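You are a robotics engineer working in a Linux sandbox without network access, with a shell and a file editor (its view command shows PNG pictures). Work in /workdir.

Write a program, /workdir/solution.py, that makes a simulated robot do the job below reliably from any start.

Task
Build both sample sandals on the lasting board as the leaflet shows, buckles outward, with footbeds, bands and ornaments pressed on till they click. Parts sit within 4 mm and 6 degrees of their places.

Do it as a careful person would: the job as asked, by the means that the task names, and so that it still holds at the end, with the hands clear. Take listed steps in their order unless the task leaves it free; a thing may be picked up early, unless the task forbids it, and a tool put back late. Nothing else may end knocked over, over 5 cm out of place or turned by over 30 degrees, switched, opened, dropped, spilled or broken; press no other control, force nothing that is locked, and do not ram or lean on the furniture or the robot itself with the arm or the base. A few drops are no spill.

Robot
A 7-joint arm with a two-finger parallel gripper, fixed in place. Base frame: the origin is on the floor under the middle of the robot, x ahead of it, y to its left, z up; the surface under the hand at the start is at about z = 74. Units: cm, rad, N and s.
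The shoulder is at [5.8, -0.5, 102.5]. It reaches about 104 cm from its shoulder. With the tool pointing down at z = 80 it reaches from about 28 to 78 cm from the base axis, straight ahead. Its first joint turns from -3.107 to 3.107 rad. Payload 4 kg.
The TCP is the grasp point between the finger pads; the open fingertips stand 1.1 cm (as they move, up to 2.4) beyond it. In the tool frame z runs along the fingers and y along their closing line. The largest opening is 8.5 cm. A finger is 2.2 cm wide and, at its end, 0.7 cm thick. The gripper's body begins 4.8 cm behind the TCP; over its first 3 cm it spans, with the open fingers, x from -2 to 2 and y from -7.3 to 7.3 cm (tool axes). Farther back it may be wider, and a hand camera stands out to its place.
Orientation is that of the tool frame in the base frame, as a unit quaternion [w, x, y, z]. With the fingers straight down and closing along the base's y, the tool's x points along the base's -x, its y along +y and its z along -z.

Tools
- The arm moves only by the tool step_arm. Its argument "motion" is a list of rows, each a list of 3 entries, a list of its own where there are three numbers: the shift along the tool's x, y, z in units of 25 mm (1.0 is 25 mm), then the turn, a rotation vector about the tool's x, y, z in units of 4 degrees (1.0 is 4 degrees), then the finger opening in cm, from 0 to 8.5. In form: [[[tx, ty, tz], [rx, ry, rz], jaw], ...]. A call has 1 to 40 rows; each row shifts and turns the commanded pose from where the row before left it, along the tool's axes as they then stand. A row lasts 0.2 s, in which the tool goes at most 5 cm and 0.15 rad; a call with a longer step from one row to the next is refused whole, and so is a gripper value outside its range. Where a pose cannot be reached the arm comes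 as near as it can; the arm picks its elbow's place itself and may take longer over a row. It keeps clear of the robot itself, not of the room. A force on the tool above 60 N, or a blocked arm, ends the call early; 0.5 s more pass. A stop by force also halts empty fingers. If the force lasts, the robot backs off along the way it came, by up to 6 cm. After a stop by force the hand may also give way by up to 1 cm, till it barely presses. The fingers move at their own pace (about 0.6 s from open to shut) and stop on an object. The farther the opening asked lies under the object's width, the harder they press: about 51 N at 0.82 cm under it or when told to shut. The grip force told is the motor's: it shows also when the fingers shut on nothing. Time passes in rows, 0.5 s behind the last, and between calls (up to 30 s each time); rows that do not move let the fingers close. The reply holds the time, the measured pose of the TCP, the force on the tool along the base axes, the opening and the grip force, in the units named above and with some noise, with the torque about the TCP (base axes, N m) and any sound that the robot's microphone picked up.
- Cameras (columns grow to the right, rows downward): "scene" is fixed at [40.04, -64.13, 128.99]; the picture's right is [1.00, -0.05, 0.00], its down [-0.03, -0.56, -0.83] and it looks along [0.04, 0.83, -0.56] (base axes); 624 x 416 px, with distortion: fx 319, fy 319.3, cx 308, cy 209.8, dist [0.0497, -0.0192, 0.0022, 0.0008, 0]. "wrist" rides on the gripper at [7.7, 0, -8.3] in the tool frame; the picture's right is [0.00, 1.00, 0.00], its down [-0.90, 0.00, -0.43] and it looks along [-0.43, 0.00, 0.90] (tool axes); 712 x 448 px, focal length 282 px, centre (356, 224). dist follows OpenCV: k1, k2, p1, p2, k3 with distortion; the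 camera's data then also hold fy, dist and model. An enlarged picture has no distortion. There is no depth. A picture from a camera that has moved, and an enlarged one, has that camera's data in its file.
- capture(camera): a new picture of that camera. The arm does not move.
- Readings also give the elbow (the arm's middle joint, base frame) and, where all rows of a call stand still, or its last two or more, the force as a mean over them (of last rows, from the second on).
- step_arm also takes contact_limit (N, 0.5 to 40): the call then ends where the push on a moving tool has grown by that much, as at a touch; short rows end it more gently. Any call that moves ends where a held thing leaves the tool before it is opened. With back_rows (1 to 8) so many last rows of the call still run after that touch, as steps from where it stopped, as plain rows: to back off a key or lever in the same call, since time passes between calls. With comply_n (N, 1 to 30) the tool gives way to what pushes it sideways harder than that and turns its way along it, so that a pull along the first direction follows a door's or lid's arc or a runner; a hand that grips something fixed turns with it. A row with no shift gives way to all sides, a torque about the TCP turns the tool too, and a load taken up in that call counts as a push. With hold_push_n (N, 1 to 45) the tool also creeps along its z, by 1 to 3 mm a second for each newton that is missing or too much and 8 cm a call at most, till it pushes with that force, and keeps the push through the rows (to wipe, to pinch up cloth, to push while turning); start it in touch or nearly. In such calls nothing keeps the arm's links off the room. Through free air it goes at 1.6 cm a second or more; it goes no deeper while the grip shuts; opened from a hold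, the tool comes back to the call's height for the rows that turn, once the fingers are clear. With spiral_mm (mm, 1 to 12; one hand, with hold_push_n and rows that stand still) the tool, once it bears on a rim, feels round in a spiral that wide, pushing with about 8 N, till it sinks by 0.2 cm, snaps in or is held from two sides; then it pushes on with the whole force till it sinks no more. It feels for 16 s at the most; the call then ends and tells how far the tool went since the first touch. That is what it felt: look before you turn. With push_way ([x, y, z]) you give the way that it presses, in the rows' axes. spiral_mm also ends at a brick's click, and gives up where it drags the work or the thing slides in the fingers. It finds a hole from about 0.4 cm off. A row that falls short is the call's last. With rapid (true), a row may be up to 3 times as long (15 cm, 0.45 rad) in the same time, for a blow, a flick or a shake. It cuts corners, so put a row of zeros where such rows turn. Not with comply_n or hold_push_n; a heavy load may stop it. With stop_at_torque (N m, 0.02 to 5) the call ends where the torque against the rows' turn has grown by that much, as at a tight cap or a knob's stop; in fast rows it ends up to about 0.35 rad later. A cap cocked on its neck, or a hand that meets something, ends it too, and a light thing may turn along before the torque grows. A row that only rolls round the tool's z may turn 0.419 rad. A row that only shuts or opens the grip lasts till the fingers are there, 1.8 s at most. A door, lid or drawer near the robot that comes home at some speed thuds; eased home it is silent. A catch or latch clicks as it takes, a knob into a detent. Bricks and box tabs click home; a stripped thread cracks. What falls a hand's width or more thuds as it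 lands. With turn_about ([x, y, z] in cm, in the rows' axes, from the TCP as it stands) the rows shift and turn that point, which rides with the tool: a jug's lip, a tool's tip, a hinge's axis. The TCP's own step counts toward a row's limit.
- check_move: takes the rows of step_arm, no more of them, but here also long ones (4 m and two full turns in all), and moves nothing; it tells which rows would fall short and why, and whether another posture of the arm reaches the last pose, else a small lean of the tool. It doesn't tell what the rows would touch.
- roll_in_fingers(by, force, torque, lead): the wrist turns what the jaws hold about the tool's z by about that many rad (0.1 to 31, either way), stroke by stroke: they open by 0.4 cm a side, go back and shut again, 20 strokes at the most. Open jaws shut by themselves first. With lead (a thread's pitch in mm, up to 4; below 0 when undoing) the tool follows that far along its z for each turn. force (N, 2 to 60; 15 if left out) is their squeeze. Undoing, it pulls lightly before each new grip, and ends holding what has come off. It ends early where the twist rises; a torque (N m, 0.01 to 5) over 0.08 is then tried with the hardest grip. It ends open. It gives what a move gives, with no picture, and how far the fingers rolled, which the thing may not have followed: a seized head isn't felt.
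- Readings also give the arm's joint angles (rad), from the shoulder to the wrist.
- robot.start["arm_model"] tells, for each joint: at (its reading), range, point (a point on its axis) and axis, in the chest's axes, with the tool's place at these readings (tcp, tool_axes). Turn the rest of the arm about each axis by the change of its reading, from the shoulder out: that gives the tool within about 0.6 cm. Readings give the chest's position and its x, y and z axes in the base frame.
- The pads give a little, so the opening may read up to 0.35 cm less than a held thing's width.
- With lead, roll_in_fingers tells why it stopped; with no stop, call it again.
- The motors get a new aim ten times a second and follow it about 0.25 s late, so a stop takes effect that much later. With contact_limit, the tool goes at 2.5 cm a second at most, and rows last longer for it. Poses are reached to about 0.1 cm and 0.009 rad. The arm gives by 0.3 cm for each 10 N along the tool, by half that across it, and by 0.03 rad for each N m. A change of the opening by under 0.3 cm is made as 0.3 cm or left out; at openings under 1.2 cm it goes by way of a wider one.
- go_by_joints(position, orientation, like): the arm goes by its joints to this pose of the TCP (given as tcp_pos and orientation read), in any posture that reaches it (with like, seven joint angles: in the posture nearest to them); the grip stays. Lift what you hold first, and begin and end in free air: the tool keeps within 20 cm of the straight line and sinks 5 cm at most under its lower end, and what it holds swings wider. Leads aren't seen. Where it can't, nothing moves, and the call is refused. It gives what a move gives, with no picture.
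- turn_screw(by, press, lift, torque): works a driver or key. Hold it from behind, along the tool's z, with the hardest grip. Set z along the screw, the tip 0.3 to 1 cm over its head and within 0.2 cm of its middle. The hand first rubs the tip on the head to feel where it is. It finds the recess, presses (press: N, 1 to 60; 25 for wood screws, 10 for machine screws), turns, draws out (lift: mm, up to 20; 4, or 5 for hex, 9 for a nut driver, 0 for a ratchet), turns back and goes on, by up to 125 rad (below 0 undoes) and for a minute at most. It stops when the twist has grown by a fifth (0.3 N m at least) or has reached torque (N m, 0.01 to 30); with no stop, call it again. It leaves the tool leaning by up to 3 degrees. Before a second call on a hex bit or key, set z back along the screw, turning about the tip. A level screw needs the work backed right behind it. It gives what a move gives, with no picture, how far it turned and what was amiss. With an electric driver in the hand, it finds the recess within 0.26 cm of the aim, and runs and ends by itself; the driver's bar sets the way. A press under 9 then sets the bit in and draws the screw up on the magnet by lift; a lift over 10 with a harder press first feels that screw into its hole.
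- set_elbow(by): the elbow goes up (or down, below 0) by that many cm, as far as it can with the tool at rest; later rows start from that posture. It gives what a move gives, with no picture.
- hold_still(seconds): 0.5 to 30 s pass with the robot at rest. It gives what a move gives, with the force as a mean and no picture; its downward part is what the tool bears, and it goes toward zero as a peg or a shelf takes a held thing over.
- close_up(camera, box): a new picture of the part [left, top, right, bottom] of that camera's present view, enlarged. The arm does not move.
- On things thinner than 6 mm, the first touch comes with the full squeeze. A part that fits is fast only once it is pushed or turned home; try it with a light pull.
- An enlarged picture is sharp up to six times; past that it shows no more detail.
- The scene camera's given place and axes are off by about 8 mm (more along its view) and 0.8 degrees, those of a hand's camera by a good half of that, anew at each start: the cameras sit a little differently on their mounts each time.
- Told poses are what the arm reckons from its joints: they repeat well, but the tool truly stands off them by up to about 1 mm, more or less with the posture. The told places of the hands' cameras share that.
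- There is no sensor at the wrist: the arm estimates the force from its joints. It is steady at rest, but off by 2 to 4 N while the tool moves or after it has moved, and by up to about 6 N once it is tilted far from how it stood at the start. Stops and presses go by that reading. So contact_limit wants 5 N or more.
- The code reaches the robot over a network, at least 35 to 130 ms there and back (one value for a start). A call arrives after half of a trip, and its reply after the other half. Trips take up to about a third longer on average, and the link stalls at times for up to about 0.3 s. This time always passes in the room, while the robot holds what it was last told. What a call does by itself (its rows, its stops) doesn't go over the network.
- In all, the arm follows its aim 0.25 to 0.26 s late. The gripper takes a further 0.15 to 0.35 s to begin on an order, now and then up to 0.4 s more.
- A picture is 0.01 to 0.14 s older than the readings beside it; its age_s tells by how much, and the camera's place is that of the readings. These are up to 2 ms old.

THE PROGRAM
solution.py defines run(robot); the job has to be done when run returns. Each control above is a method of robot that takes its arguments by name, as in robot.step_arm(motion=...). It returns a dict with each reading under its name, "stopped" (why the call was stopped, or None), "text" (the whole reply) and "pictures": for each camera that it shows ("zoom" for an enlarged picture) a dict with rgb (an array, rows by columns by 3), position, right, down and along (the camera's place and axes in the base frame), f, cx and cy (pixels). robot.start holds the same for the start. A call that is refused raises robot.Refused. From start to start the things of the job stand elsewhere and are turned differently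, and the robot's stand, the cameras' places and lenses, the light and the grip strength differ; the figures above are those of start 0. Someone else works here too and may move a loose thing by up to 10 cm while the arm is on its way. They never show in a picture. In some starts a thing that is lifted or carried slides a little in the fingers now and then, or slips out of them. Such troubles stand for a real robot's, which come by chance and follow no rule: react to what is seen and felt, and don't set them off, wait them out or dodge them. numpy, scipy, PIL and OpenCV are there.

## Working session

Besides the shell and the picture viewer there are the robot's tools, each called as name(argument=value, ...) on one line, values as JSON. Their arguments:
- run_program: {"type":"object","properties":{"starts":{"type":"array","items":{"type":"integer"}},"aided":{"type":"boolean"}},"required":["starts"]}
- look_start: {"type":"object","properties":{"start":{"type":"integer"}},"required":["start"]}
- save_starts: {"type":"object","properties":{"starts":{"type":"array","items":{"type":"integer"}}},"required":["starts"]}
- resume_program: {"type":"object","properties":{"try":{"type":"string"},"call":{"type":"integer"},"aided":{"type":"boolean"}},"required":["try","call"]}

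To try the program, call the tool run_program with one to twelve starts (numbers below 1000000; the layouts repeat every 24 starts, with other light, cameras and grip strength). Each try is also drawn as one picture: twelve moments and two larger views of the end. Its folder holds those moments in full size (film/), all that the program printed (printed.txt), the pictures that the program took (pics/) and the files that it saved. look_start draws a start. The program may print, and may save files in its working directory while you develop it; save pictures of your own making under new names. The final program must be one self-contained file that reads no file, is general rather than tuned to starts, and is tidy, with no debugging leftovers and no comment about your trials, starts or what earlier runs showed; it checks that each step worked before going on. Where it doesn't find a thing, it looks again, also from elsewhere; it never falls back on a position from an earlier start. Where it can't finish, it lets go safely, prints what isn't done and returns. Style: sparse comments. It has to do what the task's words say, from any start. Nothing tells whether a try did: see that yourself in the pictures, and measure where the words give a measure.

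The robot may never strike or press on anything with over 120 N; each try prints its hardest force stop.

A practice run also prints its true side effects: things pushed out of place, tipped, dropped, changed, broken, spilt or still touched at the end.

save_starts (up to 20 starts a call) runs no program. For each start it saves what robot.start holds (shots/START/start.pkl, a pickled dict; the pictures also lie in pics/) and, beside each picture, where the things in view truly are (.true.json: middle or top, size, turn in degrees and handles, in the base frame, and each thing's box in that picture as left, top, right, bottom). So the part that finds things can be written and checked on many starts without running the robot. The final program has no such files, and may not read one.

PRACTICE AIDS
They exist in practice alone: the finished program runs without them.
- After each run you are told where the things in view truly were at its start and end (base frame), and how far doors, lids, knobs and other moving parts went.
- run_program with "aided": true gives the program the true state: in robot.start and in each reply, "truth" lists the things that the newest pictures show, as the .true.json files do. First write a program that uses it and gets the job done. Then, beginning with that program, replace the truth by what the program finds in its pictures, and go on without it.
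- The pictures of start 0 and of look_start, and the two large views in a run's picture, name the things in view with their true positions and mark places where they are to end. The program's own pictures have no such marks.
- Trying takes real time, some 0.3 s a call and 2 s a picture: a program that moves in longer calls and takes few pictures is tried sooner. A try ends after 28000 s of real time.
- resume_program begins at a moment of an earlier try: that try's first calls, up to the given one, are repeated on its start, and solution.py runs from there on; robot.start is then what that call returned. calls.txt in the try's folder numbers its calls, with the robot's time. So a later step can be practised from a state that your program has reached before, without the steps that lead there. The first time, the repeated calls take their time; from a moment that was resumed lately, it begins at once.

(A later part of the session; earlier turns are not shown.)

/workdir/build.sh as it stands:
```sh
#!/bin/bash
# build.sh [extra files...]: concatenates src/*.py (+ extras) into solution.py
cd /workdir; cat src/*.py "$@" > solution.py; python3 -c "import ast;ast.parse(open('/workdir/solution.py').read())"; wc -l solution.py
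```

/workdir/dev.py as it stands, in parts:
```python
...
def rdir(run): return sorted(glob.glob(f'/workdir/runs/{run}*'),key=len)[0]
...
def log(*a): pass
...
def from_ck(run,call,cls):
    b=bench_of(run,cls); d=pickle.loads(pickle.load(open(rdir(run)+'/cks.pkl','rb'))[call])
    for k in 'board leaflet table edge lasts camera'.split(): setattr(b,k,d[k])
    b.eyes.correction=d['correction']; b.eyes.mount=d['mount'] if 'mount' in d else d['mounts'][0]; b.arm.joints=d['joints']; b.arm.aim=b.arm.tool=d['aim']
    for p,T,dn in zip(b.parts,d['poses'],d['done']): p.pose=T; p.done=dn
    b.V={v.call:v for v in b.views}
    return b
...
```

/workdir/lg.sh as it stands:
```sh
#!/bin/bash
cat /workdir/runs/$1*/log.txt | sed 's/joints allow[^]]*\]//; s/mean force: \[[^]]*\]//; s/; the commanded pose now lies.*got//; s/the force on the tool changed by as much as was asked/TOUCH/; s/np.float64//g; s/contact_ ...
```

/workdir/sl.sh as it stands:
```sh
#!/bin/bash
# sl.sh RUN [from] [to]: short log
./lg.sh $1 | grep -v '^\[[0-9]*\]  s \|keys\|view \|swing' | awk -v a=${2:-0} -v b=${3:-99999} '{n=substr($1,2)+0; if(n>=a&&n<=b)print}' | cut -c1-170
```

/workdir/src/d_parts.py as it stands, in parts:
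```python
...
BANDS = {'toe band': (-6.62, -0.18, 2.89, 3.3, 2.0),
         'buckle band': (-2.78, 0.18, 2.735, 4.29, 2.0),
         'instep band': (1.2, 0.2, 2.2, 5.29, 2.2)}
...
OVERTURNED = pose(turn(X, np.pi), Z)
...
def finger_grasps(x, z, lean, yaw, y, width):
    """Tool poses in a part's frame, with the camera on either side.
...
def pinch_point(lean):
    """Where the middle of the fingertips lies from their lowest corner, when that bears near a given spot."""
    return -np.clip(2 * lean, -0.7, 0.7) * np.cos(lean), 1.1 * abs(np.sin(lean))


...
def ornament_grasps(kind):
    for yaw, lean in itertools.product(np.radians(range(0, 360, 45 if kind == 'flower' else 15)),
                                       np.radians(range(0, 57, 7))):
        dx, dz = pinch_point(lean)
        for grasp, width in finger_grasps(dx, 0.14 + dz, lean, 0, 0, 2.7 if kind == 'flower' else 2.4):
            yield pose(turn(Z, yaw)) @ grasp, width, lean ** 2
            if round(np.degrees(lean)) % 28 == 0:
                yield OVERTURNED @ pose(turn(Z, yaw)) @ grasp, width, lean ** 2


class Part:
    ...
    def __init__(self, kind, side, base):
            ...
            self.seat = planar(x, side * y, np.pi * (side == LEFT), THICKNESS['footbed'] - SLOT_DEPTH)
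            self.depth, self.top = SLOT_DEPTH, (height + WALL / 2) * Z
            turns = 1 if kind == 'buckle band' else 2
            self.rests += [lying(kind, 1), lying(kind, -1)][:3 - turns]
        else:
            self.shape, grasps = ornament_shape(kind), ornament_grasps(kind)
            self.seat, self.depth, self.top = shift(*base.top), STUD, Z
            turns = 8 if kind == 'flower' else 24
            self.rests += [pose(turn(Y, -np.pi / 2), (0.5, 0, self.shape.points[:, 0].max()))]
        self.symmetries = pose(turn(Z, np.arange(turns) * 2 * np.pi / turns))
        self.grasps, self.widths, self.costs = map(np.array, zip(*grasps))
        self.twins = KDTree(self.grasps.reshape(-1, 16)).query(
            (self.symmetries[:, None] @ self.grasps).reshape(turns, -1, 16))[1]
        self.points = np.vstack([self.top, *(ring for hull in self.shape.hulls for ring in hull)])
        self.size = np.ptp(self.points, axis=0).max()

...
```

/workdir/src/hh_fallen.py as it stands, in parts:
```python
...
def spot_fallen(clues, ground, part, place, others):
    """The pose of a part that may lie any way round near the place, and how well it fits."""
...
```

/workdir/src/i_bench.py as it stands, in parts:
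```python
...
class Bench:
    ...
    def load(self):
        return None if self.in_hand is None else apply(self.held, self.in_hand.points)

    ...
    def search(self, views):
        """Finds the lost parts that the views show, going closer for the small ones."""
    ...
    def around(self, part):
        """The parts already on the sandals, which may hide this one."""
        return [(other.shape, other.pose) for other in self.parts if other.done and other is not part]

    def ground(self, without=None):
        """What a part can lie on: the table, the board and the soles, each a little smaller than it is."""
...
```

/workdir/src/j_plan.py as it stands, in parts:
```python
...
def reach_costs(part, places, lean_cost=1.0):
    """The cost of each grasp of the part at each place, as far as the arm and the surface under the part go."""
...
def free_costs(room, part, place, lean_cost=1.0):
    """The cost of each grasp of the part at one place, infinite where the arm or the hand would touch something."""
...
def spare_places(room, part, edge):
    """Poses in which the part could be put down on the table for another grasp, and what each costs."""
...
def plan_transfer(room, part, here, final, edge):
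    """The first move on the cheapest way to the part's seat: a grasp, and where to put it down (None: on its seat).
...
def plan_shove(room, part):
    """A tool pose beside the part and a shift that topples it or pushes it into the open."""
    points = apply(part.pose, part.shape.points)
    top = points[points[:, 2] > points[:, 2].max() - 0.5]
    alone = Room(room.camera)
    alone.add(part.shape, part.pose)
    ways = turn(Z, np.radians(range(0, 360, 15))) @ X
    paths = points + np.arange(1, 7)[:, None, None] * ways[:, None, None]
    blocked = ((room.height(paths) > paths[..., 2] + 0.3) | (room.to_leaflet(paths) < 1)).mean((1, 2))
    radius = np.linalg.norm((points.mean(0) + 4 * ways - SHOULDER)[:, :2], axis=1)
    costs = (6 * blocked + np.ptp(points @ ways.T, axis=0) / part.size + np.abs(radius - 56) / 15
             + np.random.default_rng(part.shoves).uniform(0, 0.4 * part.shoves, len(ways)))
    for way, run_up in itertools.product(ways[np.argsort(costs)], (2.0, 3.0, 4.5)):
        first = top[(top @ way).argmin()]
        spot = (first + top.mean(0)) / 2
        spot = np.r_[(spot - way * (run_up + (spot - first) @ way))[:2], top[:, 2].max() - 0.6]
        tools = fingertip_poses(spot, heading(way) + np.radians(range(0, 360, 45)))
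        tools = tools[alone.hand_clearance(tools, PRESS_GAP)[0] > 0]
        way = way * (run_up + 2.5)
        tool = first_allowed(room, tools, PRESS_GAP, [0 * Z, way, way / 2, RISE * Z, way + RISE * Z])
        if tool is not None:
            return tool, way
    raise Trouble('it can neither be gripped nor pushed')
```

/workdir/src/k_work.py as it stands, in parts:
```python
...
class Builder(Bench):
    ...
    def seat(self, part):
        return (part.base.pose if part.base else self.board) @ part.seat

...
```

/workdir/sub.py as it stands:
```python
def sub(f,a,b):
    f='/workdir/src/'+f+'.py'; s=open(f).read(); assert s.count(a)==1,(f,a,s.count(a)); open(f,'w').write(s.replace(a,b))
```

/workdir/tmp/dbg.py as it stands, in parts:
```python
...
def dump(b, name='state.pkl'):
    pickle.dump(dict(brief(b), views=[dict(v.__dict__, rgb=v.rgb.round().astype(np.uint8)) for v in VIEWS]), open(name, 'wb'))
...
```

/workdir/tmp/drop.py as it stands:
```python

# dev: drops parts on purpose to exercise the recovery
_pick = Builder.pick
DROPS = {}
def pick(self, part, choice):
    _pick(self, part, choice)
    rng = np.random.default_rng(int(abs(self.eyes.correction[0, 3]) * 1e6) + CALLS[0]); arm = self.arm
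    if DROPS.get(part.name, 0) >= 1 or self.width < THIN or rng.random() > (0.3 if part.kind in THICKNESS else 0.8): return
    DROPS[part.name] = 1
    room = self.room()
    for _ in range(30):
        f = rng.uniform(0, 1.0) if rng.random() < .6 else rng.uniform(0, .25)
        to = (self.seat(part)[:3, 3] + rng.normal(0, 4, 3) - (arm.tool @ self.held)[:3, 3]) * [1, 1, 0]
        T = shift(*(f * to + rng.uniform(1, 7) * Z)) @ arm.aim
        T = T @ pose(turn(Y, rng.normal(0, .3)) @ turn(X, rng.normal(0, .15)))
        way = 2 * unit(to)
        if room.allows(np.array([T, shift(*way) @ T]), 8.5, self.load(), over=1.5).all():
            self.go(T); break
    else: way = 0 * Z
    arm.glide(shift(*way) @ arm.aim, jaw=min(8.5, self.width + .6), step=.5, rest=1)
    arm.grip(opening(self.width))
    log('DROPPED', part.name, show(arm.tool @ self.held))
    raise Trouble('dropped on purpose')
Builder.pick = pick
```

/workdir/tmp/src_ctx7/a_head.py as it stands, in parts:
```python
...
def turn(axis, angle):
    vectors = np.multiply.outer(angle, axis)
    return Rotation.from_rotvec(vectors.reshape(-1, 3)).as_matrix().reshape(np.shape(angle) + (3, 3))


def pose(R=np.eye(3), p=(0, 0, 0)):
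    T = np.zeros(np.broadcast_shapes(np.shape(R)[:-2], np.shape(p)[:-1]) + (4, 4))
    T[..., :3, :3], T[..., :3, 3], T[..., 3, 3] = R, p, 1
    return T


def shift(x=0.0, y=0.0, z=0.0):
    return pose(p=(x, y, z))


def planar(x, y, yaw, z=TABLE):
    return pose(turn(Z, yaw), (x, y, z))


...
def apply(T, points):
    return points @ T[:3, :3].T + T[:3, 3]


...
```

```bash
cd /workdir && ./sl.sh 032 | grep -E "DROPPED|study |TROUBLE|advance|shove|put down|drag|identify" | grep -v CHECKP | cut -c1-135 | sed 's/the arm stopped.*tool.*/SLIP/; s/\[[0-9, ]*\] (/(/' 
```

```text
[306] identify right buckle band (66.12,51.61,74.00 y123.6 t0.0) 0.61
[314] study right instep band [64.79, 52.99, 75.0] (64.66,53.72,77.08 y122.6 t106.6) 0.93
[314] advance right instep band (64.66,53.72,77.08 y122.6 t106.6) direct inf here inf final 0.06
[314] shove (68.31,53.84,81.44 y-60.0 t156.0) [-3.9 -2.3  0. ]
[329] identify right instep band (61.14,51.20,75.10 y-125.9 t90.0) 0.98
[337] study right instep band [64.42, 48.15, 75.0] (61.15,51.23,75.11 y54.0 t88.8) 0.96
[337] advance right instep band (61.15,51.23,75.11 y54.0 t88.8) direct inf here 1.93 final 0.06
[344] put down (63.32,9.71,75.10 y-150.0 t90.0)
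[352] advance right instep band (63.32,9.71,75.10 y-150.0 t90.0) direct 2.07 here 0.0 final 0.06
[364] DROPPED right instep band (63.98,12.08,84.03 y-147.2 t83.8)
[364] TROUBLE dropped on purpose
[370] identify right instep band (68.33,3.15,75.10 y38.5 t90.0) 0.92
[378] study right instep band [65.62, 6.79, 75.0] (68.30,3.16,75.10 y38.6 t90.4) 0.92
[378] advance right instep band (68.30,3.16,75.10 y38.6 t90.4) direct 2.12 here 0.0 final 0.06
[399] advance left buckle band (53.61,65.84,75.00 y106.2 t90.0) direct inf here 0.24 final 0.0
[409] DROPPED left buckle band (56.63,49.68,83.01 y108.5 t79.8)
[409] TROUBLE dropped on purpose
[415] identify left buckle band (62.13,57.90,75.00 y138.8 t90.0) 0.98
[423] study left buckle band [61.28, 54.39, 75.0] (62.16,57.91,75.07 y138.8 t90.5) 0.95
[423] advance left buckle band (62.16,57.91,75.07 y138.8 t90.5) direct 2.52 here 0.08 final 0.0
[446] advance right buckle band (53.25,-4.33,75.00 y11.6 t90.0) direct 2.15 here 0.0 final 0.0
[458] DROPPED right buckle band (57.23,6.65,83.13 y2.1 t91.8)
[458] TROUBLE dropped on purpose
[464] identify right buckle band (51.28,8.70,75.00 y-98.7 t90.0) 0.95
[472] study right buckle band [53.8, 6.28, 75.0] (51.26,8.73,75.07 y-99.0 t89.4) 0.9
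[472] advance right buckle band (51.26,8.73,75.07 y-99.0 t89.4) direct inf here 0.0 final 0.0
[479] put down (62.00,2.00,74.00 y-165.0 t0.0)
[487] advance right buckle band (62.00,2.00,74.00 y-165.0 t0.0) direct 0.0 here 0.0 final 0.0
[508] advance left toe band (50.62,5.81,75.00 y60.4 t90.0) direct inf here 0.0 final 0.0
[516] TROUBLE SLIP
[522] identify left toe band (44.37,10.33,75.00 y-137.7 t90.0) 0.97
[530] study left toe band [44.96, 7.36, 75.0] (44.36,10.29,75.00 y-137.8 t89.9) 0.94
[530] advance left toe band (44.36,10.29,75.00 y-137.8 t89.9) direct inf here 0.0 final 0.0
[541] DROPPED left toe band (47.08,11.54,85.11 y-140.1 t76.6)
[541] TROUBLE dropped on purpose
[547] identify left toe band (52.11,16.56,75.00 y58.4 t90.0) 0.96
[555] study left toe band [49.25, 15.42, 75.0] (52.12,16.54,74.99 y58.4 t90.4) 0.95
[555] advance left toe band (52.12,16.54,74.99 y58.4 t90.4) direct inf here 0.0 final 0.0
[562] put down (62.83,6.57,75.00 y30.0 t90.0)
[569] advance left toe band (62.83,6.57,75.00 y30.0 t90.0) direct 2.16 here 0.0 final 0.0
[578] TROUBLE SLIP
[584] identify left toe band (52.55,10.19,75.00 y-127.2 t90.0) 0.99
[592] study left toe band [53.75, 7.38, 75.0] (52.57,10.20,74.98 y-127.2 t90.1) 0.97
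[592] advance left toe band (52.57,10.20,74.98 y-127.2 t90.1) direct 2.88 here 0.0 final 0.0
[614] advance right toe band (33.25,68.48,75.00 y-141.3 t90.0) direct inf here 0.08 final 0.0
[623] put down (62.83,8.57,75.00 y30.0 t90.0)
[632] advance right toe band (62.83,8.57,75.00 y30.0 t90.0) direct 2.15 here 0.0 final 0.0
[640] TROUBLE SLIP
[646] identify right toe band (59.44,20.91,75.00 y174.6 t90.0) 0.97
[654] study right toe band [59.86, 17.95, 75.0] (59.45,20.91,75.08 y174.3 t89.6) 0.97
[654] advance right toe band (59.45,20.91,75.08 y174.3 t89.6) direct 2.18 here 0.0 final 0.0
[675] advance left concho (51.42,22.19,74.00 y90.8 t0.0) direct 0.07 here 0.0 final 0.04
[687] DROPPED left concho (55.14,25.91,87.76 y98.5 t51.2)
[687] TROUBLE dropped on purpose
[693] identify left concho (47.92,23.40,74.00 y90.0 t0.0) 1.0
[701] study left concho [48.14, 31.4, 75.0] (47.91,31.46,74.96 y112.3 t165.3) 0.46
[709] study left concho [47.97, 23.4, 75.0] (47.94,23.44,74.02 y-59.7 t2.7) 0.93
[709] advance left concho (47.94,23.44,74.02 y-59.7 t2.7) direct inf here inf final 0.04
[709] drag (47.91,23.41,77.49 y-90.8 t180.0) [ 3.8 -3.2  0. ]
[724] identify left concho (50.18,21.53,74.00 y100.3 t0.0) 1.0
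[724] advance left concho (50.18,21.53,74.00 y100.3 t0.0) direct 0.07 here 0.0 final 0.04
[743] advance right concho (50.35,57.34,74.00 y90.3 t0.0) direct 0.29 here 0.03 final 0.18
[762] advance left flower (51.31,15.67,74.00 y120.4 t0.0) direct 0.0 here 0.0 final 0.0
[772] DROPPED left flower (58.64,24.60,87.38 y120.3 t7.5)
[772] TROUBLE dropped on purpose
[777] identify right flower (47.91,31.24,74.00 y112.4 t0.0) 1.0
[785] study left flower [77.08, 33.09, 75.0] (77.35,32.73,77.28 y93.4 t93.2) 0.37
[793] study left flower [57.0, 24.84, 75.0] (56.35,23.87,76.93 y-87.7 t178.9) 0.91
[793] advance left flower (56.35,23.87,76.93 y-87.7 t178.9) direct inf here 0.0 final 0.0
[801] put down (60.13,13.52,75.35 y-165.0 t90.0)
[815] identify None None 0
[823] study left flower [60.54, 13.62, 75.0] (60.65,13.40,75.12 y10.7 t79.3) 0.75
[823] advance left flower (60.65,13.40,75.12 y10.7 t79.3) direct inf here inf final 0.0
[823] shove (61.09,11.21,78.38 y15.0 t180.0) [-1.2  4.3  0. ]
[836] identify left flower (59.36,15.85,74.00 y91.7 t0.0) 0.75
[844] study left flower [59.33, 15.9, 75.0] (59.30,15.87,74.88 y2.2 t177.9) 0.98
[844] advance left flower (59.30,15.87,74.88 y2.2 t177.9) direct inf here 0.67 final 0.0
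[844] shove (58.56,19.12,76.80 y-165.0 tnan) [ 1.2 -4.3  0. ]
[857] identify left flower (60.51,12.63,74.00 y94.3 t0.0) 0.75
[865] study left flower [60.44, 12.53, 75.0] (60.45,12.58,74.82 y4.3 t177.8) 0.93
[865] advance left flower (60.45,12.58,74.82 y4.3 t177.8) direct inf here 0.44 final 0.0
[865] shove (61.26,9.35,76.74 y15.0 t180.0) [-1.2  4.3  0. ]
[878] identify left flower (59.52,15.95,74.00 y94.4 t0.0) 0.75
[886] study left flower [59.52, 15.97, 75.0] (59.53,15.94,74.87 y-130.2 t179.3) 0.99
[886] advance left flower (59.53,15.94,74.87 y-130.2 t179.3) direct inf here 0.0 final 0.0
[886] shove (57.72,18.70,76.76 y-150.0 t180.0) [ 2.3 -3.9  0. ]
[899] identify left flower (61.15,12.87,74.00 y90.7 t0.0) 0.75
[907] study left flower [61.12, 12.82, 75.0] (61.16,12.86,74.90 y-44.2 t178.9) 0.97
[907] advance left flower (61.16,12.86,74.90 y-44.2 t178.9) direct inf here 0.0 final 0.0
[914] put down (60.13,11.52,75.35 y60.0 t90.0)
[928] identify None None 0
[936] study left flower [60.63, 11.64, 75.0] (60.72,11.37,75.20 y-7.1 t80.3) 0.82
[936] advance left flower (60.72,11.37,75.20 y-7.1 t80.3) direct inf here inf final 0.0
[936] shove (61.49,9.28,78.44 y15.0 t180.0) [-1.2  4.3  0. ]
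[949] identify left flower (60.55,13.38,74.00 y110.0 t0.0) 0.75
[957] study left flower [60.56, 13.44, 75.0] (60.54,13.44,74.89 y-159.7 t178.8) 0.99
[957] advance left flower (60.54,13.44,74.89 y-159.7 t178.8) direct inf here 0.0 final 0.0
[957] shove (61.46,10.23,76.78 y15.0 t180.0) [-1.2  4.3  0. ]
[970] identify left flower (59.78,16.57,74.00 y107.4 t0.0) 0.75
[978] study left flower [59.81, 16.59, 75.0] (59.80,16.59,74.88 y152.4 t179.4) 0.99
[978] advance left flower (59.80,16.59,74.88 y152.4 t179.4) direct inf here 0.0 final 0.0
[978] shove (63.10,16.75,76.76 y135.0 t180.0) [-4.5  0.   0. ]
[991] identify left flower (56.04,16.00,74.00 y114.8 t0.0) 0.75
[999] study left flower [56.04, 15.98, 75.0] (56.05,16.02,74.94 y115.0 t178.7) 0.99
[999] advance left flower (56.05,16.02,74.94 y115.0 t178.7) direct inf here 0.0 final 0.0
[999] shove (52.83,16.95,76.84 y-105.0 t180.0) [ 4.3 -1.2  0. ]
[1012] identify left flower (59.32,15.22,74.00 y119.6 t0.0) 0.75
[1020] study left flower [59.31, 15.24, 75.0] (59.32,15.24,74.88 y-60.5 t179.8) 1.0
[1020] advance left flower (59.32,15.24,74.88 y-60.5 t179.8) direct inf here 0.0 final 0.0
[1027] put down (60.13,13.52,75.35 y-120.0 t90.0)
[1039] identify None None 0
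[1047] study left flower [59.65, 13.39, 75.0] (59.72,13.19,75.38 y21.8 t80.8) 0.73
[1047] advance left flower (59.72,13.19,75.38 y21.8 t80.8) direct inf here inf final 0.0
[1047] shove (61.16,11.35,78.61 y30.0 t180.0) [-2.2  3.9  0. ]
[1060] identify left flower (58.84,15.60,74.00 y102.0 t0.0) 0.75
[1068] study left flower [58.87, 15.65, 75.0] (58.84,15.64,74.90 y-78.1 t179.8) 0.99
[1068] advance left flower (58.84,15.64,74.90 y-78.1 t179.8) direct inf here 0.0 final 0.0
[1075] put down (60.13,13.52,75.35 y-120.0 t90.0)
[1087] identify None None 0
[1095] study left flower [59.82, 13.75, 75.0] (59.94,13.39,75.27 y-164.3 t90.9) 0.82
[1095] advance left flower (59.94,13.39,75.27 y-164.3 t90.9) direct inf here inf final 0.0
[1095] shove (61.44,11.71,78.46 y30.0 t180.0) [-2.2  3.9  0. ]
[1108] identify left flower (59.40,15.66,74.00 y124.5 t0.0) 0.75
[1116] study left flower [59.4, 15.63, 75.0] (59.43,15.64,74.87 y-100.2 t179.6) 0.98
[1116] advance left flower (59.43,15.64,74.87 y-100.2 t179.6) direct inf here 0.0 final 0.0
[1116] shove (59.51,18.97,76.74 y180.0 t180.0) [-0.  -4.5  0. ]
[1129] identify left flower (59.53,12.20,74.00 y124.9 t0.0) 0.75
[1137] study left flower [59.5, 12.24, 75.0] (59.55,12.20,74.89 y-145.2 t179.7) 0.99
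[1137] advance left flower (59.55,12.20,74.89 y-145.2 t179.7) direct inf here 0.0 final 0.0
[1144] put down (60.13,11.52,75.35 y-165.0 t90.0)
[1146] TROUBLE SLIP
[1152] identify left flower (53.74,8.55,74.00 y126.3 t0.0) 1.0
[1160] study left flower [53.77, 8.55, 75.0] (53.76,8.53,74.04 y126.3 t1.3) 0.96
[1160] advance left flower (53.76,8.53,74.04 y126.3 t1.3) direct 0.0 here 0.0 final 0.0
[1178] advance right flower (47.91,31.24,74.00 y112.4 t0.0) direct inf here inf final 0.0
[1178] drag (47.91,31.24,77.47 y-83.3 t180.0) [3.8 3.2 0. ]
[1193] identify right flower (50.91,33.80,74.00 y111.8 t0.0) 1.0
[1193] advance right flower (50.91,33.80,74.00 y111.8 t0.0) direct 0.0 here 0.0 final 0.0
[1203] DROPPED right flower (53.86,37.68,82.84 y120.8 t31.7)
[1203] TROUBLE dropped on purpose
[1209] identify right flower (50.63,38.37,74.00 y93.8 t0.0) 0.75
[1217] study right flower [50.65, 38.31, 75.0] (50.62,38.36,74.88 y-131.1 t178.9) 0.93
[1217] advance right flower (50.62,38.36,74.88 y-131.1 t178.9) direct inf here 0.0 final 0.0
[1217] shove (51.31,41.59,76.77 y165.0 t180.0) [-1.2 -4.3  0. ]
[1230] identify right flower (49.58,35.06,74.00 y96.5 t0.0) 0.75
[1238] study right flower [49.56, 35.0, 75.0] (49.59,35.06,74.90 y-173.3 t179.4) 0.89
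[1238] advance right flower (49.59,35.06,74.90 y-173.3 t179.4) direct inf here 0.0 final 0.0
[1238] shove (48.79,38.30,76.78 y-165.0 tnan) [ 1.2 -4.3  0. ]
[1251] identify right flower (50.52,31.96,74.00 y100.0 t0.0) 0.75
[1259] study right flower [50.51, 31.92, 75.0] (50.50,31.94,74.77 y-79.9 t178.3) 0.94
[1259] advance right flower (50.50,31.94,74.77 y-79.9 t178.3) direct inf here 0.3 final 0.0
[1259] shove (51.31,28.69,76.68 y15.0 t180.0) [-1.2  4.3  0. ]
[1273] identify right flower (49.55,35.11,74.00 y98.8 t0.0) 0.75
[1281] study right flower [49.64, 35.11, 75.0] (49.61,35.13,74.93 y-36.1 t179.4) 0.93
[1281] advance right flower (49.61,35.13,74.93 y-36.1 t179.4) direct inf here 0.0 final 0.0
[1281] shove (48.98,38.56,76.87 y-60.0 t177.0) [ 2.3 -3.9  0. ]
[1294] identify right flower (50.70,32.06,74.00 y122.4 t0.0) 0.75
[1302] study right flower [50.7, 32.06, 75.0] (50.72,32.07,74.90 y-102.5 t179.3) 0.86
[1302] advance right flower (50.72,32.07,74.90 y-102.5 t179.3) direct inf here 0.0 final 0.0
[1302] shove (51.73,28.92,76.78 y15.0 t180.0) [-1.2  4.3  0. ]
[1315] identify right flower (49.72,35.34,74.00 y123.1 t0.0) 0.75
[1323] study right flower [49.71, 35.32, 75.0] (49.74,35.34,74.92 y-56.8 t179.2) 0.94
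[1323] advance right flower (49.74,35.34,74.92 y-56.8 t179.2) direct inf here 0.0 final 0.0
[1323] shove (48.72,38.48,76.80 y-165.0 tnan) [ 1.2 -4.3  0. ]
[1337] identify right flower (50.59,31.93,74.00 y122.5 t0.0) 0.75
[1345] study right flower [50.61, 31.95, 75.0] (50.61,31.98,74.88 y-57.4 t178.6) 0.93
[1345] advance right flower (50.61,31.98,74.88 y-57.4 t178.6) direct inf here 0.0 final 0.0
[1345] shove (52.13,34.93,76.79 y150.0 t180.0) [-2.3 -3.9  0. ]
[1358] identify right flower (49.05,29.04,74.00 y125.2 t0.0) 0.75
[1366] study right flower [49.04, 28.99, 75.0] (49.05,29.02,74.81 y170.5 t176.7) 0.92
[1366] advance right flower (49.05,29.02,74.81 y170.5 t176.7) direct inf here inf final 0.0
[1366] shove (49.00,25.68,76.75 y-0.0 t180.0) [0.  4.5 0. ]
[1380] identify right flower (49.05,32.29,74.00 y122.1 t0.0) 0.85
[1388] study right flower [49.09, 32.2, 75.0] (49.06,32.25,74.88 y32.3 t178.7) 0.96
[1388] advance right flower (49.06,32.25,74.88 y32.3 t178.7) direct inf here 0.0 final 0.0
[1388] shove (49.16,28.75,76.84 y-105.0 t177.0) [1.2 4.3 0. ]
[1401] identify right flower (49.48,35.62,74.00 y124.0 t0.0) 0.75
[1409] study right flower [49.5, 35.58, 75.0] (49.50,35.63,74.88 y169.0 t178.8) 0.91
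[1409] advance right flower (49.50,35.63,74.88 y169.0 t178.8) direct inf here 0.0 final 0.0
[1409] shove (48.63,38.99,76.83 y-60.0 t177.0) [ 2.3 -3.9  0. ]
[1422] identify right flower (50.88,32.43,74.00 y127.7 t0.0) 0.75
[1430] study right flower [50.92, 32.43, 75.0] (50.92,32.48,74.89 y-97.3 t179.0) 0.94
[1430] advance right flower (50.92,32.48,74.89 y-97.3 t179.0) direct inf here 0.0 final 0.0
[1430] shove (50.15,29.22,76.78 y-15.0 t180.0) [1.2 4.3 0. ]
[1437] TROUBLE SLIP
[1443] identify right flower (51.90,35.87,74.00 y120.9 t0.0) 0.75
[1451] study right flower [51.91, 35.88, 75.0] (51.83,35.92,74.85 y-58.4 t177.5) 0.87
[1451] advance right flower (51.83,35.92,74.85 y-58.4 t177.5) direct inf here inf final 0.0
[1451] shove (51.74,32.59,76.78 y-0.0 t180.0) [0.  4.5 0. ]
[1464] identify right flower (51.88,39.29,74.00 y118.6 t0.0) 0.75
[1472] study right flower [51.92, 39.28, 75.0] (51.85,39.30,74.86 y-61.1 t179.2) 0.92
[1472] advance right flower (51.85,39.30,74.86 y-61.1 t179.2) direct inf here 0.0 final 0.0
[1472] shove (52.82,36.12,76.75 y105.0 t180.0) [-1.2  4.3  0. ]
[1485] identify right flower (50.95,42.58,74.00 y122.8 t0.0) 0.75
[1493] study right flower [50.89, 42.52, 75.0] (50.91,42.58,74.91 y-56.9 t179.5) 0.94
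[1493] advance right flower (50.91,42.58,74.91 y-56.9 t179.5) direct inf here 0.0 final 0.0
[1493] shove (51.93,39.43,76.79 y60.0 t180.0) [-1.2  4.3  0. ]
[1506] identify right flower (49.77,46.45,74.00 y127.4 t0.0) 0.75
[1514] study right flower [49.87, 46.41, 75.0] (49.83,46.47,75.00 y-52.3 t178.2) 0.93
[1514] advance right flower (49.83,46.47,75.00 y-52.3 t178.2) direct inf here 0.75 final 0.0
[1514] shove (49.19,49.68,76.91 y-165.0 tnan) [ 1.2 -4.3  0. ]
[1527] identify right flower (51.00,43.18,74.00 y94.0 t0.0) 0.75
[1535] study right flower [50.94, 43.22, 75.0] (50.96,43.20,74.94 y139.3 t178.8) 0.95
[1535] advance right flower (50.96,43.20,74.94 y139.3 t178.8) direct inf here 0.0 final 0.0
[1535] shove (48.62,40.79,76.83 y-0.0 t180.0) [3.2 3.2 0. ]
```

```bash
cd /workdir && cat > tmp/t3.py <<'EOF'
exec(open('/workdir/dev.py').read())
for call,k in ((844,14),(886,14),(1217,15),(823,14),(936,14),(1095,14)):
    b=from_ck('032_start46',call,Builder); part=b.parts[k]
    import re
    l=[l for l in open(rdir('032_start46')+'/log.txt') if l.startswith(f'[{call}] study')][0]
    nxt=min(c for c in pickle.load(open(rdir('032_start46')+'/cks.pkl','rb')) if c>call)
    calls=eval(re.findall(r'\[[\d, ]+\]',l)[-1]); place=np.array(eval(re.findall(r'\[[-\d., ]+\]',l)[1]))
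    part.pose=None
    clues=[b.clues(b.V[c],part,place,part.size/2+7.5,12) for c in calls]
    part.pose,sh=spot_fallen(clues,b.ground(part),part,place,b.around(part))
    pickle.dump(part.pose,open(f'/workdir/tmp/p{call}.pkl','wb'))
    room=b.room(part); final = free_costs(room, part, b.seat(part), 2.0)[part.twins].min(0); here = free_costs(room, part, part.pose)
    t=time.time(); g,pl=plan_transfer(room,part,here,final,b.edge)
    print(call,part.pose[2],np.isfinite(reach_costs(part,part.pose[None])).sum(),np.isfinite(here).sum(),np.isfinite(final).sum(),g,round(time.time()-t,1))
    places,extra=spare_places(room,part,b.edge); there=reach_costs(part,places)[:,part.twins].min(1); e=places[:,2,2]<.5
    print('  edge places',e.sum(),'from here',np.isfinite(there[e]+here).any(1).sum(),'to final',np.isfinite(there[e]+final).any(1).sum(),'both',(np.isfinite(there[e]+here).any(1)&np.isfinite(there[e]+final).any(1)).sum())
EOF
python3 tmp/t3.py
```

```text
844 [-0.002 -0.012 -1.    74.887] 31 23 144 None 0.2
  edge places 240 from here 0 to final 185 both 0
886 [ 0.008 -0.011 -1.    74.875] 31 23 144 None 0.2
  edge places 240 from here 0 to final 185 both 0
1217 [ 0.005  0.015 -1.    74.879] 30 8 144 None 0.2
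  edge places 240 from here 0 to final 169 both 0
823 [-0.349  0.925  0.152 75.198] 4 0 144 None 0.0
  edge places 240 from here 0 to final 188 both 0
936 [ 0.373 -0.911  0.174 75.202] 3 0 144 None 0.0
  edge places 240 from here 0 to final 188 both 0
1095 [ 0.982  0.189 -0.008 75.262] 2 0 144 None 0.0
  edge places 240 from here 0 to final 188 both 0
```

```bash
cd /workdir && python3 - <<'EOF'
import sys; sys.path.insert(0,'/workdir')
from sub import sub
sub('d_parts','''    for yaw, lean in itertools.product(np.radians(range(0, 360, 45 if kind == 'flower' else 15)),
                                       np.radians(range(0, 57, 7))):
        dx, dz = pinch_point(lean)
        for grasp, width in finger_grasps(dx, 0.14 + dz, lean, 0, 0, 2.7 if kind == 'flower' else 2.4):
            yield pose(turn(Z, yaw)) @ grasp, width, lean ** 2
            if round(np.degrees(lean)) % 28 == 0:
                yield OVERTURNED @ pose(turn(Z, yaw)) @ grasp, width, lean ** 2
''','''    # A flower is held by one petal on each side, or by two.
    holds = [(2.7, 0), (2.55, 0.3)] * 8 if kind == 'flower' else [(2.4, 0)] * 24
    for (k, (width, cost)), lean in itertools.product(enumerate(holds), np.radians(range(0, 57, 7))):
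        dx, dz = pinch_point(lean)
        for grasp, _ in finger_grasps(dx, 0.14 + dz, lean, 0, 0, width):
            for face in (np.eye(4), OVERTURNED)[:1 + (lean > 0.55)]:
                yield face @ planar(0, 0, 2 * np.pi * k / len(holds), 0) @ grasp, width, cost + lean ** 2
''')
sub('d_parts','''            self.rests += [pose(turn(Y, -np.pi / 2), (0.5, 0, self.shape.points[:, 0].max()))]
''','''            on_edge = pose(turn(Y, -np.pi / 2) @ turn(Z, np.pi / 8))
            self.rests += [shift(0.5, 0, -apply(on_edge, self.shape.points)[:, 2].min()) @ on_edge]
''')
sub('j_plan','''    costs = (6 * blocked + np.ptp(points @ ways.T, axis=0) / part.size + np.abs(radius - 56) / 15
''','''    face_down = ways @ part.pose[:3, 2] * (part.kind not in BANDS)
    costs = (6 * blocked + np.ptp(points @ ways.T, axis=0) / part.size + np.abs(radius - 56) / 15 + face_down
''')
EOF
cat > tmp/t3.py <<'EOF'
exec(open('/workdir/dev.py').read())
for call,k in ((844,14),(886,14),(1217,15),(823,14),(936,14),(1095,14)):
    b=from_ck('032_start46',call,Builder); part=b.parts[k]
    part.pose=pickle.load(open(f'/workdir/tmp/p{call}.pkl','rb'))
    room=b.room(part); final = free_costs(room, part, b.seat(part), 2.0)[part.twins].min(0); here = free_costs(room, part, part.pose)
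    t=time.time(); g,pl=plan_transfer(room,part,here,final,b.edge)
    print(call,part.pose[2],np.isfinite(reach_costs(part,part.pose[None])).sum(),np.isfinite(here).sum(),np.isfinite(final).sum(),g,None if g is None else (part.widths[g],(part.pose@part.grasps[g])[2,2].round(2)),None if pl is None else pl[2],round(time.time()-t,1))
    if g is None: print(plan_shove(room,part)[1],part.pose[:3,2])
EOF
python3 tmp/t3.py
```

```text
844 [-0.002 -0.012 -1.    74.887] 61 39 272 None None None 0.3
[ 1.165 -4.347  0.   ] [ 0.007  0.01  -1.   ]
886 [ 0.008 -0.011 -1.    74.875] 62 41 272 415 (np.float64(2.55), np.float64(-0.56)) [ 0.924  0.383  0.    75.271] 0.6
1217 [ 0.005  0.015 -1.    74.879] 57 0 272 None None None 0.0
[-1.165 -4.347  0.   ] [ 0.015  0.006 -1.   ]
823 [-0.349  0.925  0.152 75.198] 10 2 272 154 (np.float64(2.55), np.float64(-0.9)) [ 0.  0.  1. 74.] 0.4
936 [ 0.373 -0.911  0.174 75.202] 9 4 272 352 (np.float64(2.55), np.float64(-0.79)) None 0.2
1095 [ 0.982  0.189 -0.008 75.262] 4 0 272 None None None 0.0
[ 1.165 -4.347  0.   ] [-0.261  0.965 -0.008]
```

```bash
cd /workdir && python3 - <<'EOF'
import sys; sys.path.insert(0,'/workdir')
from sub import sub
sub('d_parts','''        for grasp, _ in finger_grasps(dx, 0.14 + dz, lean, 0, 0, width):
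            for face in (np.eye(4), OVERTURNED)[:1 + (lean > 0.55)]:
                yield face @ planar(0, 0, 2 * np.pi * k / len(holds), 0) @ grasp, width, cost + lean ** 2
''','''        for (grasp, _), face in itertools.product(finger_grasps(dx, 0.14 + dz, lean, 0, 0, width), (np.eye(4), OVERTURNED)):
            yield face @ planar(0, 0, 2 * np.pi * k / len(holds), 0) @ grasp, width, cost + lean ** 2
''')
sub('d_parts',"[:, 2].min()) @ on_edge]","[:, 2].min()) @ on_edge, OVERTURNED]")
EOF
python3 tmp/t3.py
```

```text
844 [-0.002 -0.012 -1.    74.887] 203 171 272 1 (np.float64(2.7), np.float64(-1.0)) [ 0.  0. -1. 75.] 1.1
886 [ 0.008 -0.011 -1.    74.875] 204 172 272 575 (np.float64(2.55), np.float64(-0.56)) [ 0.924  0.383  0.    75.271] 0.7
1217 [ 0.005  0.015 -1.    74.879] 197 40 272 73 (np.float64(2.7), np.float64(-1.0)) [ 0.  0. -1. 75.] 0.9
823 [-0.349  0.925  0.152 75.198] 10 2 272 214 (np.float64(2.55), np.float64(-0.9)) [ 0.  0.  1. 74.] 0.6
936 [ 0.373 -0.911  0.174 75.202] 9 4 272 492 (np.float64(2.55), np.float64(-0.79)) None 0.4
1095 [ 0.982  0.189 -0.008 75.262] 4 0 272 None None None 0.0
[ 1.165 -4.347  0.   ] [-0.261  0.965 -0.008]
```

```bash
cd /workdir && python3 - <<'EOF'
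import sys; sys.path.insert(0,'/workdir')
from sub import sub
sub('i_bench','''                        part.pose = T
                        break''','''                        part.pose, part.upset = T, part.upset and share < 0.9
                        break''')
EOF
cat > seq.py <<'EOF'
import sys,glob,re,collections
# compact per-part story; only the unusual ones
SHORT={'dropped on':'','held thing left':'SLIP','not found':'NF','not where it was':'NW','came down on something':'DOWN','slid in':'SLID','missed':'MISS','does not go in':'NOGO','not on its seat':'NOSEAT','lies otherwise':'OTHER','something lies':'LIES','no free way':'NOWAY','cannot be put on':'CANT','tipped':'TIP','neither':'NEITHER','base is not':'BASE'}
for run in sorted(glob.glob(f'/workdir/runs/{sys.argv[1]}*')):
    out=[]; cur=''; name=None; first=0
    for l in open(run+'/log.txt'):
        n,l=l.split('] ',1) if '] ' in l else ('[0',l); n=n[1:]
        m=re.match(r'advance (\w+) (\w+)',l)
        if m and m[1][0]+m[2][:3]!=name:
            out.append((name,first,cur)); name,cur,first=m[1][0]+m[2][:3],'',n
        for k,c in (('drag','D'),('shove','H'),('pick','p'),('put down','d'),('touched','t'),('guided','g'),('felt','F'),('pressed','P'),('unclicked','U'),('miss','.'),('DROPPED','X')):
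            if l.startswith(k): cur+=c+('w' if k=='pick' and 'width 0.9' in l else '')
        if l.startswith('TROUBLE'):
            t=next((v for k,v in SHORT.items() if k in l and (k!='not where it was' or 'base' not in l)),l[8:48].strip()); cur+=f'!{t}@{n} ' if t else ''
        if l.startswith('study'):
            m=re.search(r',([\d.]+) y\S+ t(\S+)\) ([\d.]+)',l)
            cur+='s?' if not m else f'(z{float(m[1]):.1f} t{float(m[2]):.0f} {m[3]})' if float(m[3])>=.58 else 'f'
    out.append((name,first,cur))
    print(run.split('/')[-1],' | '.join(f'{k}@{n}:{v}' for k,n,v in out if k and not re.fullmatch(r'((D|pd)*pX)?(D|pd)*ptg?P?\.',v)))
EOF
python3 seq.py 031_start25; ./build.sh tmp/dbg.py tmp/drop.py
```

```text
031_start25 rfoo@126:DptP.. | lins@178:pX!NF@219 !NF@261 !NF@305 !NF@348 !NF@391 !NF@432 (z77.0 t107 0.94)H(z75.0 t90 0.95)ptP. | rins@513:pdpX(z75.0 t90 0.96)ptP. | lbuc@580:pdpX(z74.9 t90 0.94)pdptP. | ltoe@701:pX(z74.9 t90 0.94)p!SLIP@734 (z74.9 t89 0.94)pdp!SLIP@771 (z74.9 t89 0.93)ptP. | rtoe@808:pXp!NW@835 p!NW@850 p!NW@862 p!NW@877 p!NW@892 p!NW@907 p!NW@919 p!NW@931 p!NW@946 p!NW@961 p!NW@976 p!NW@988 p!NW@1000 
2250 solution.py
```

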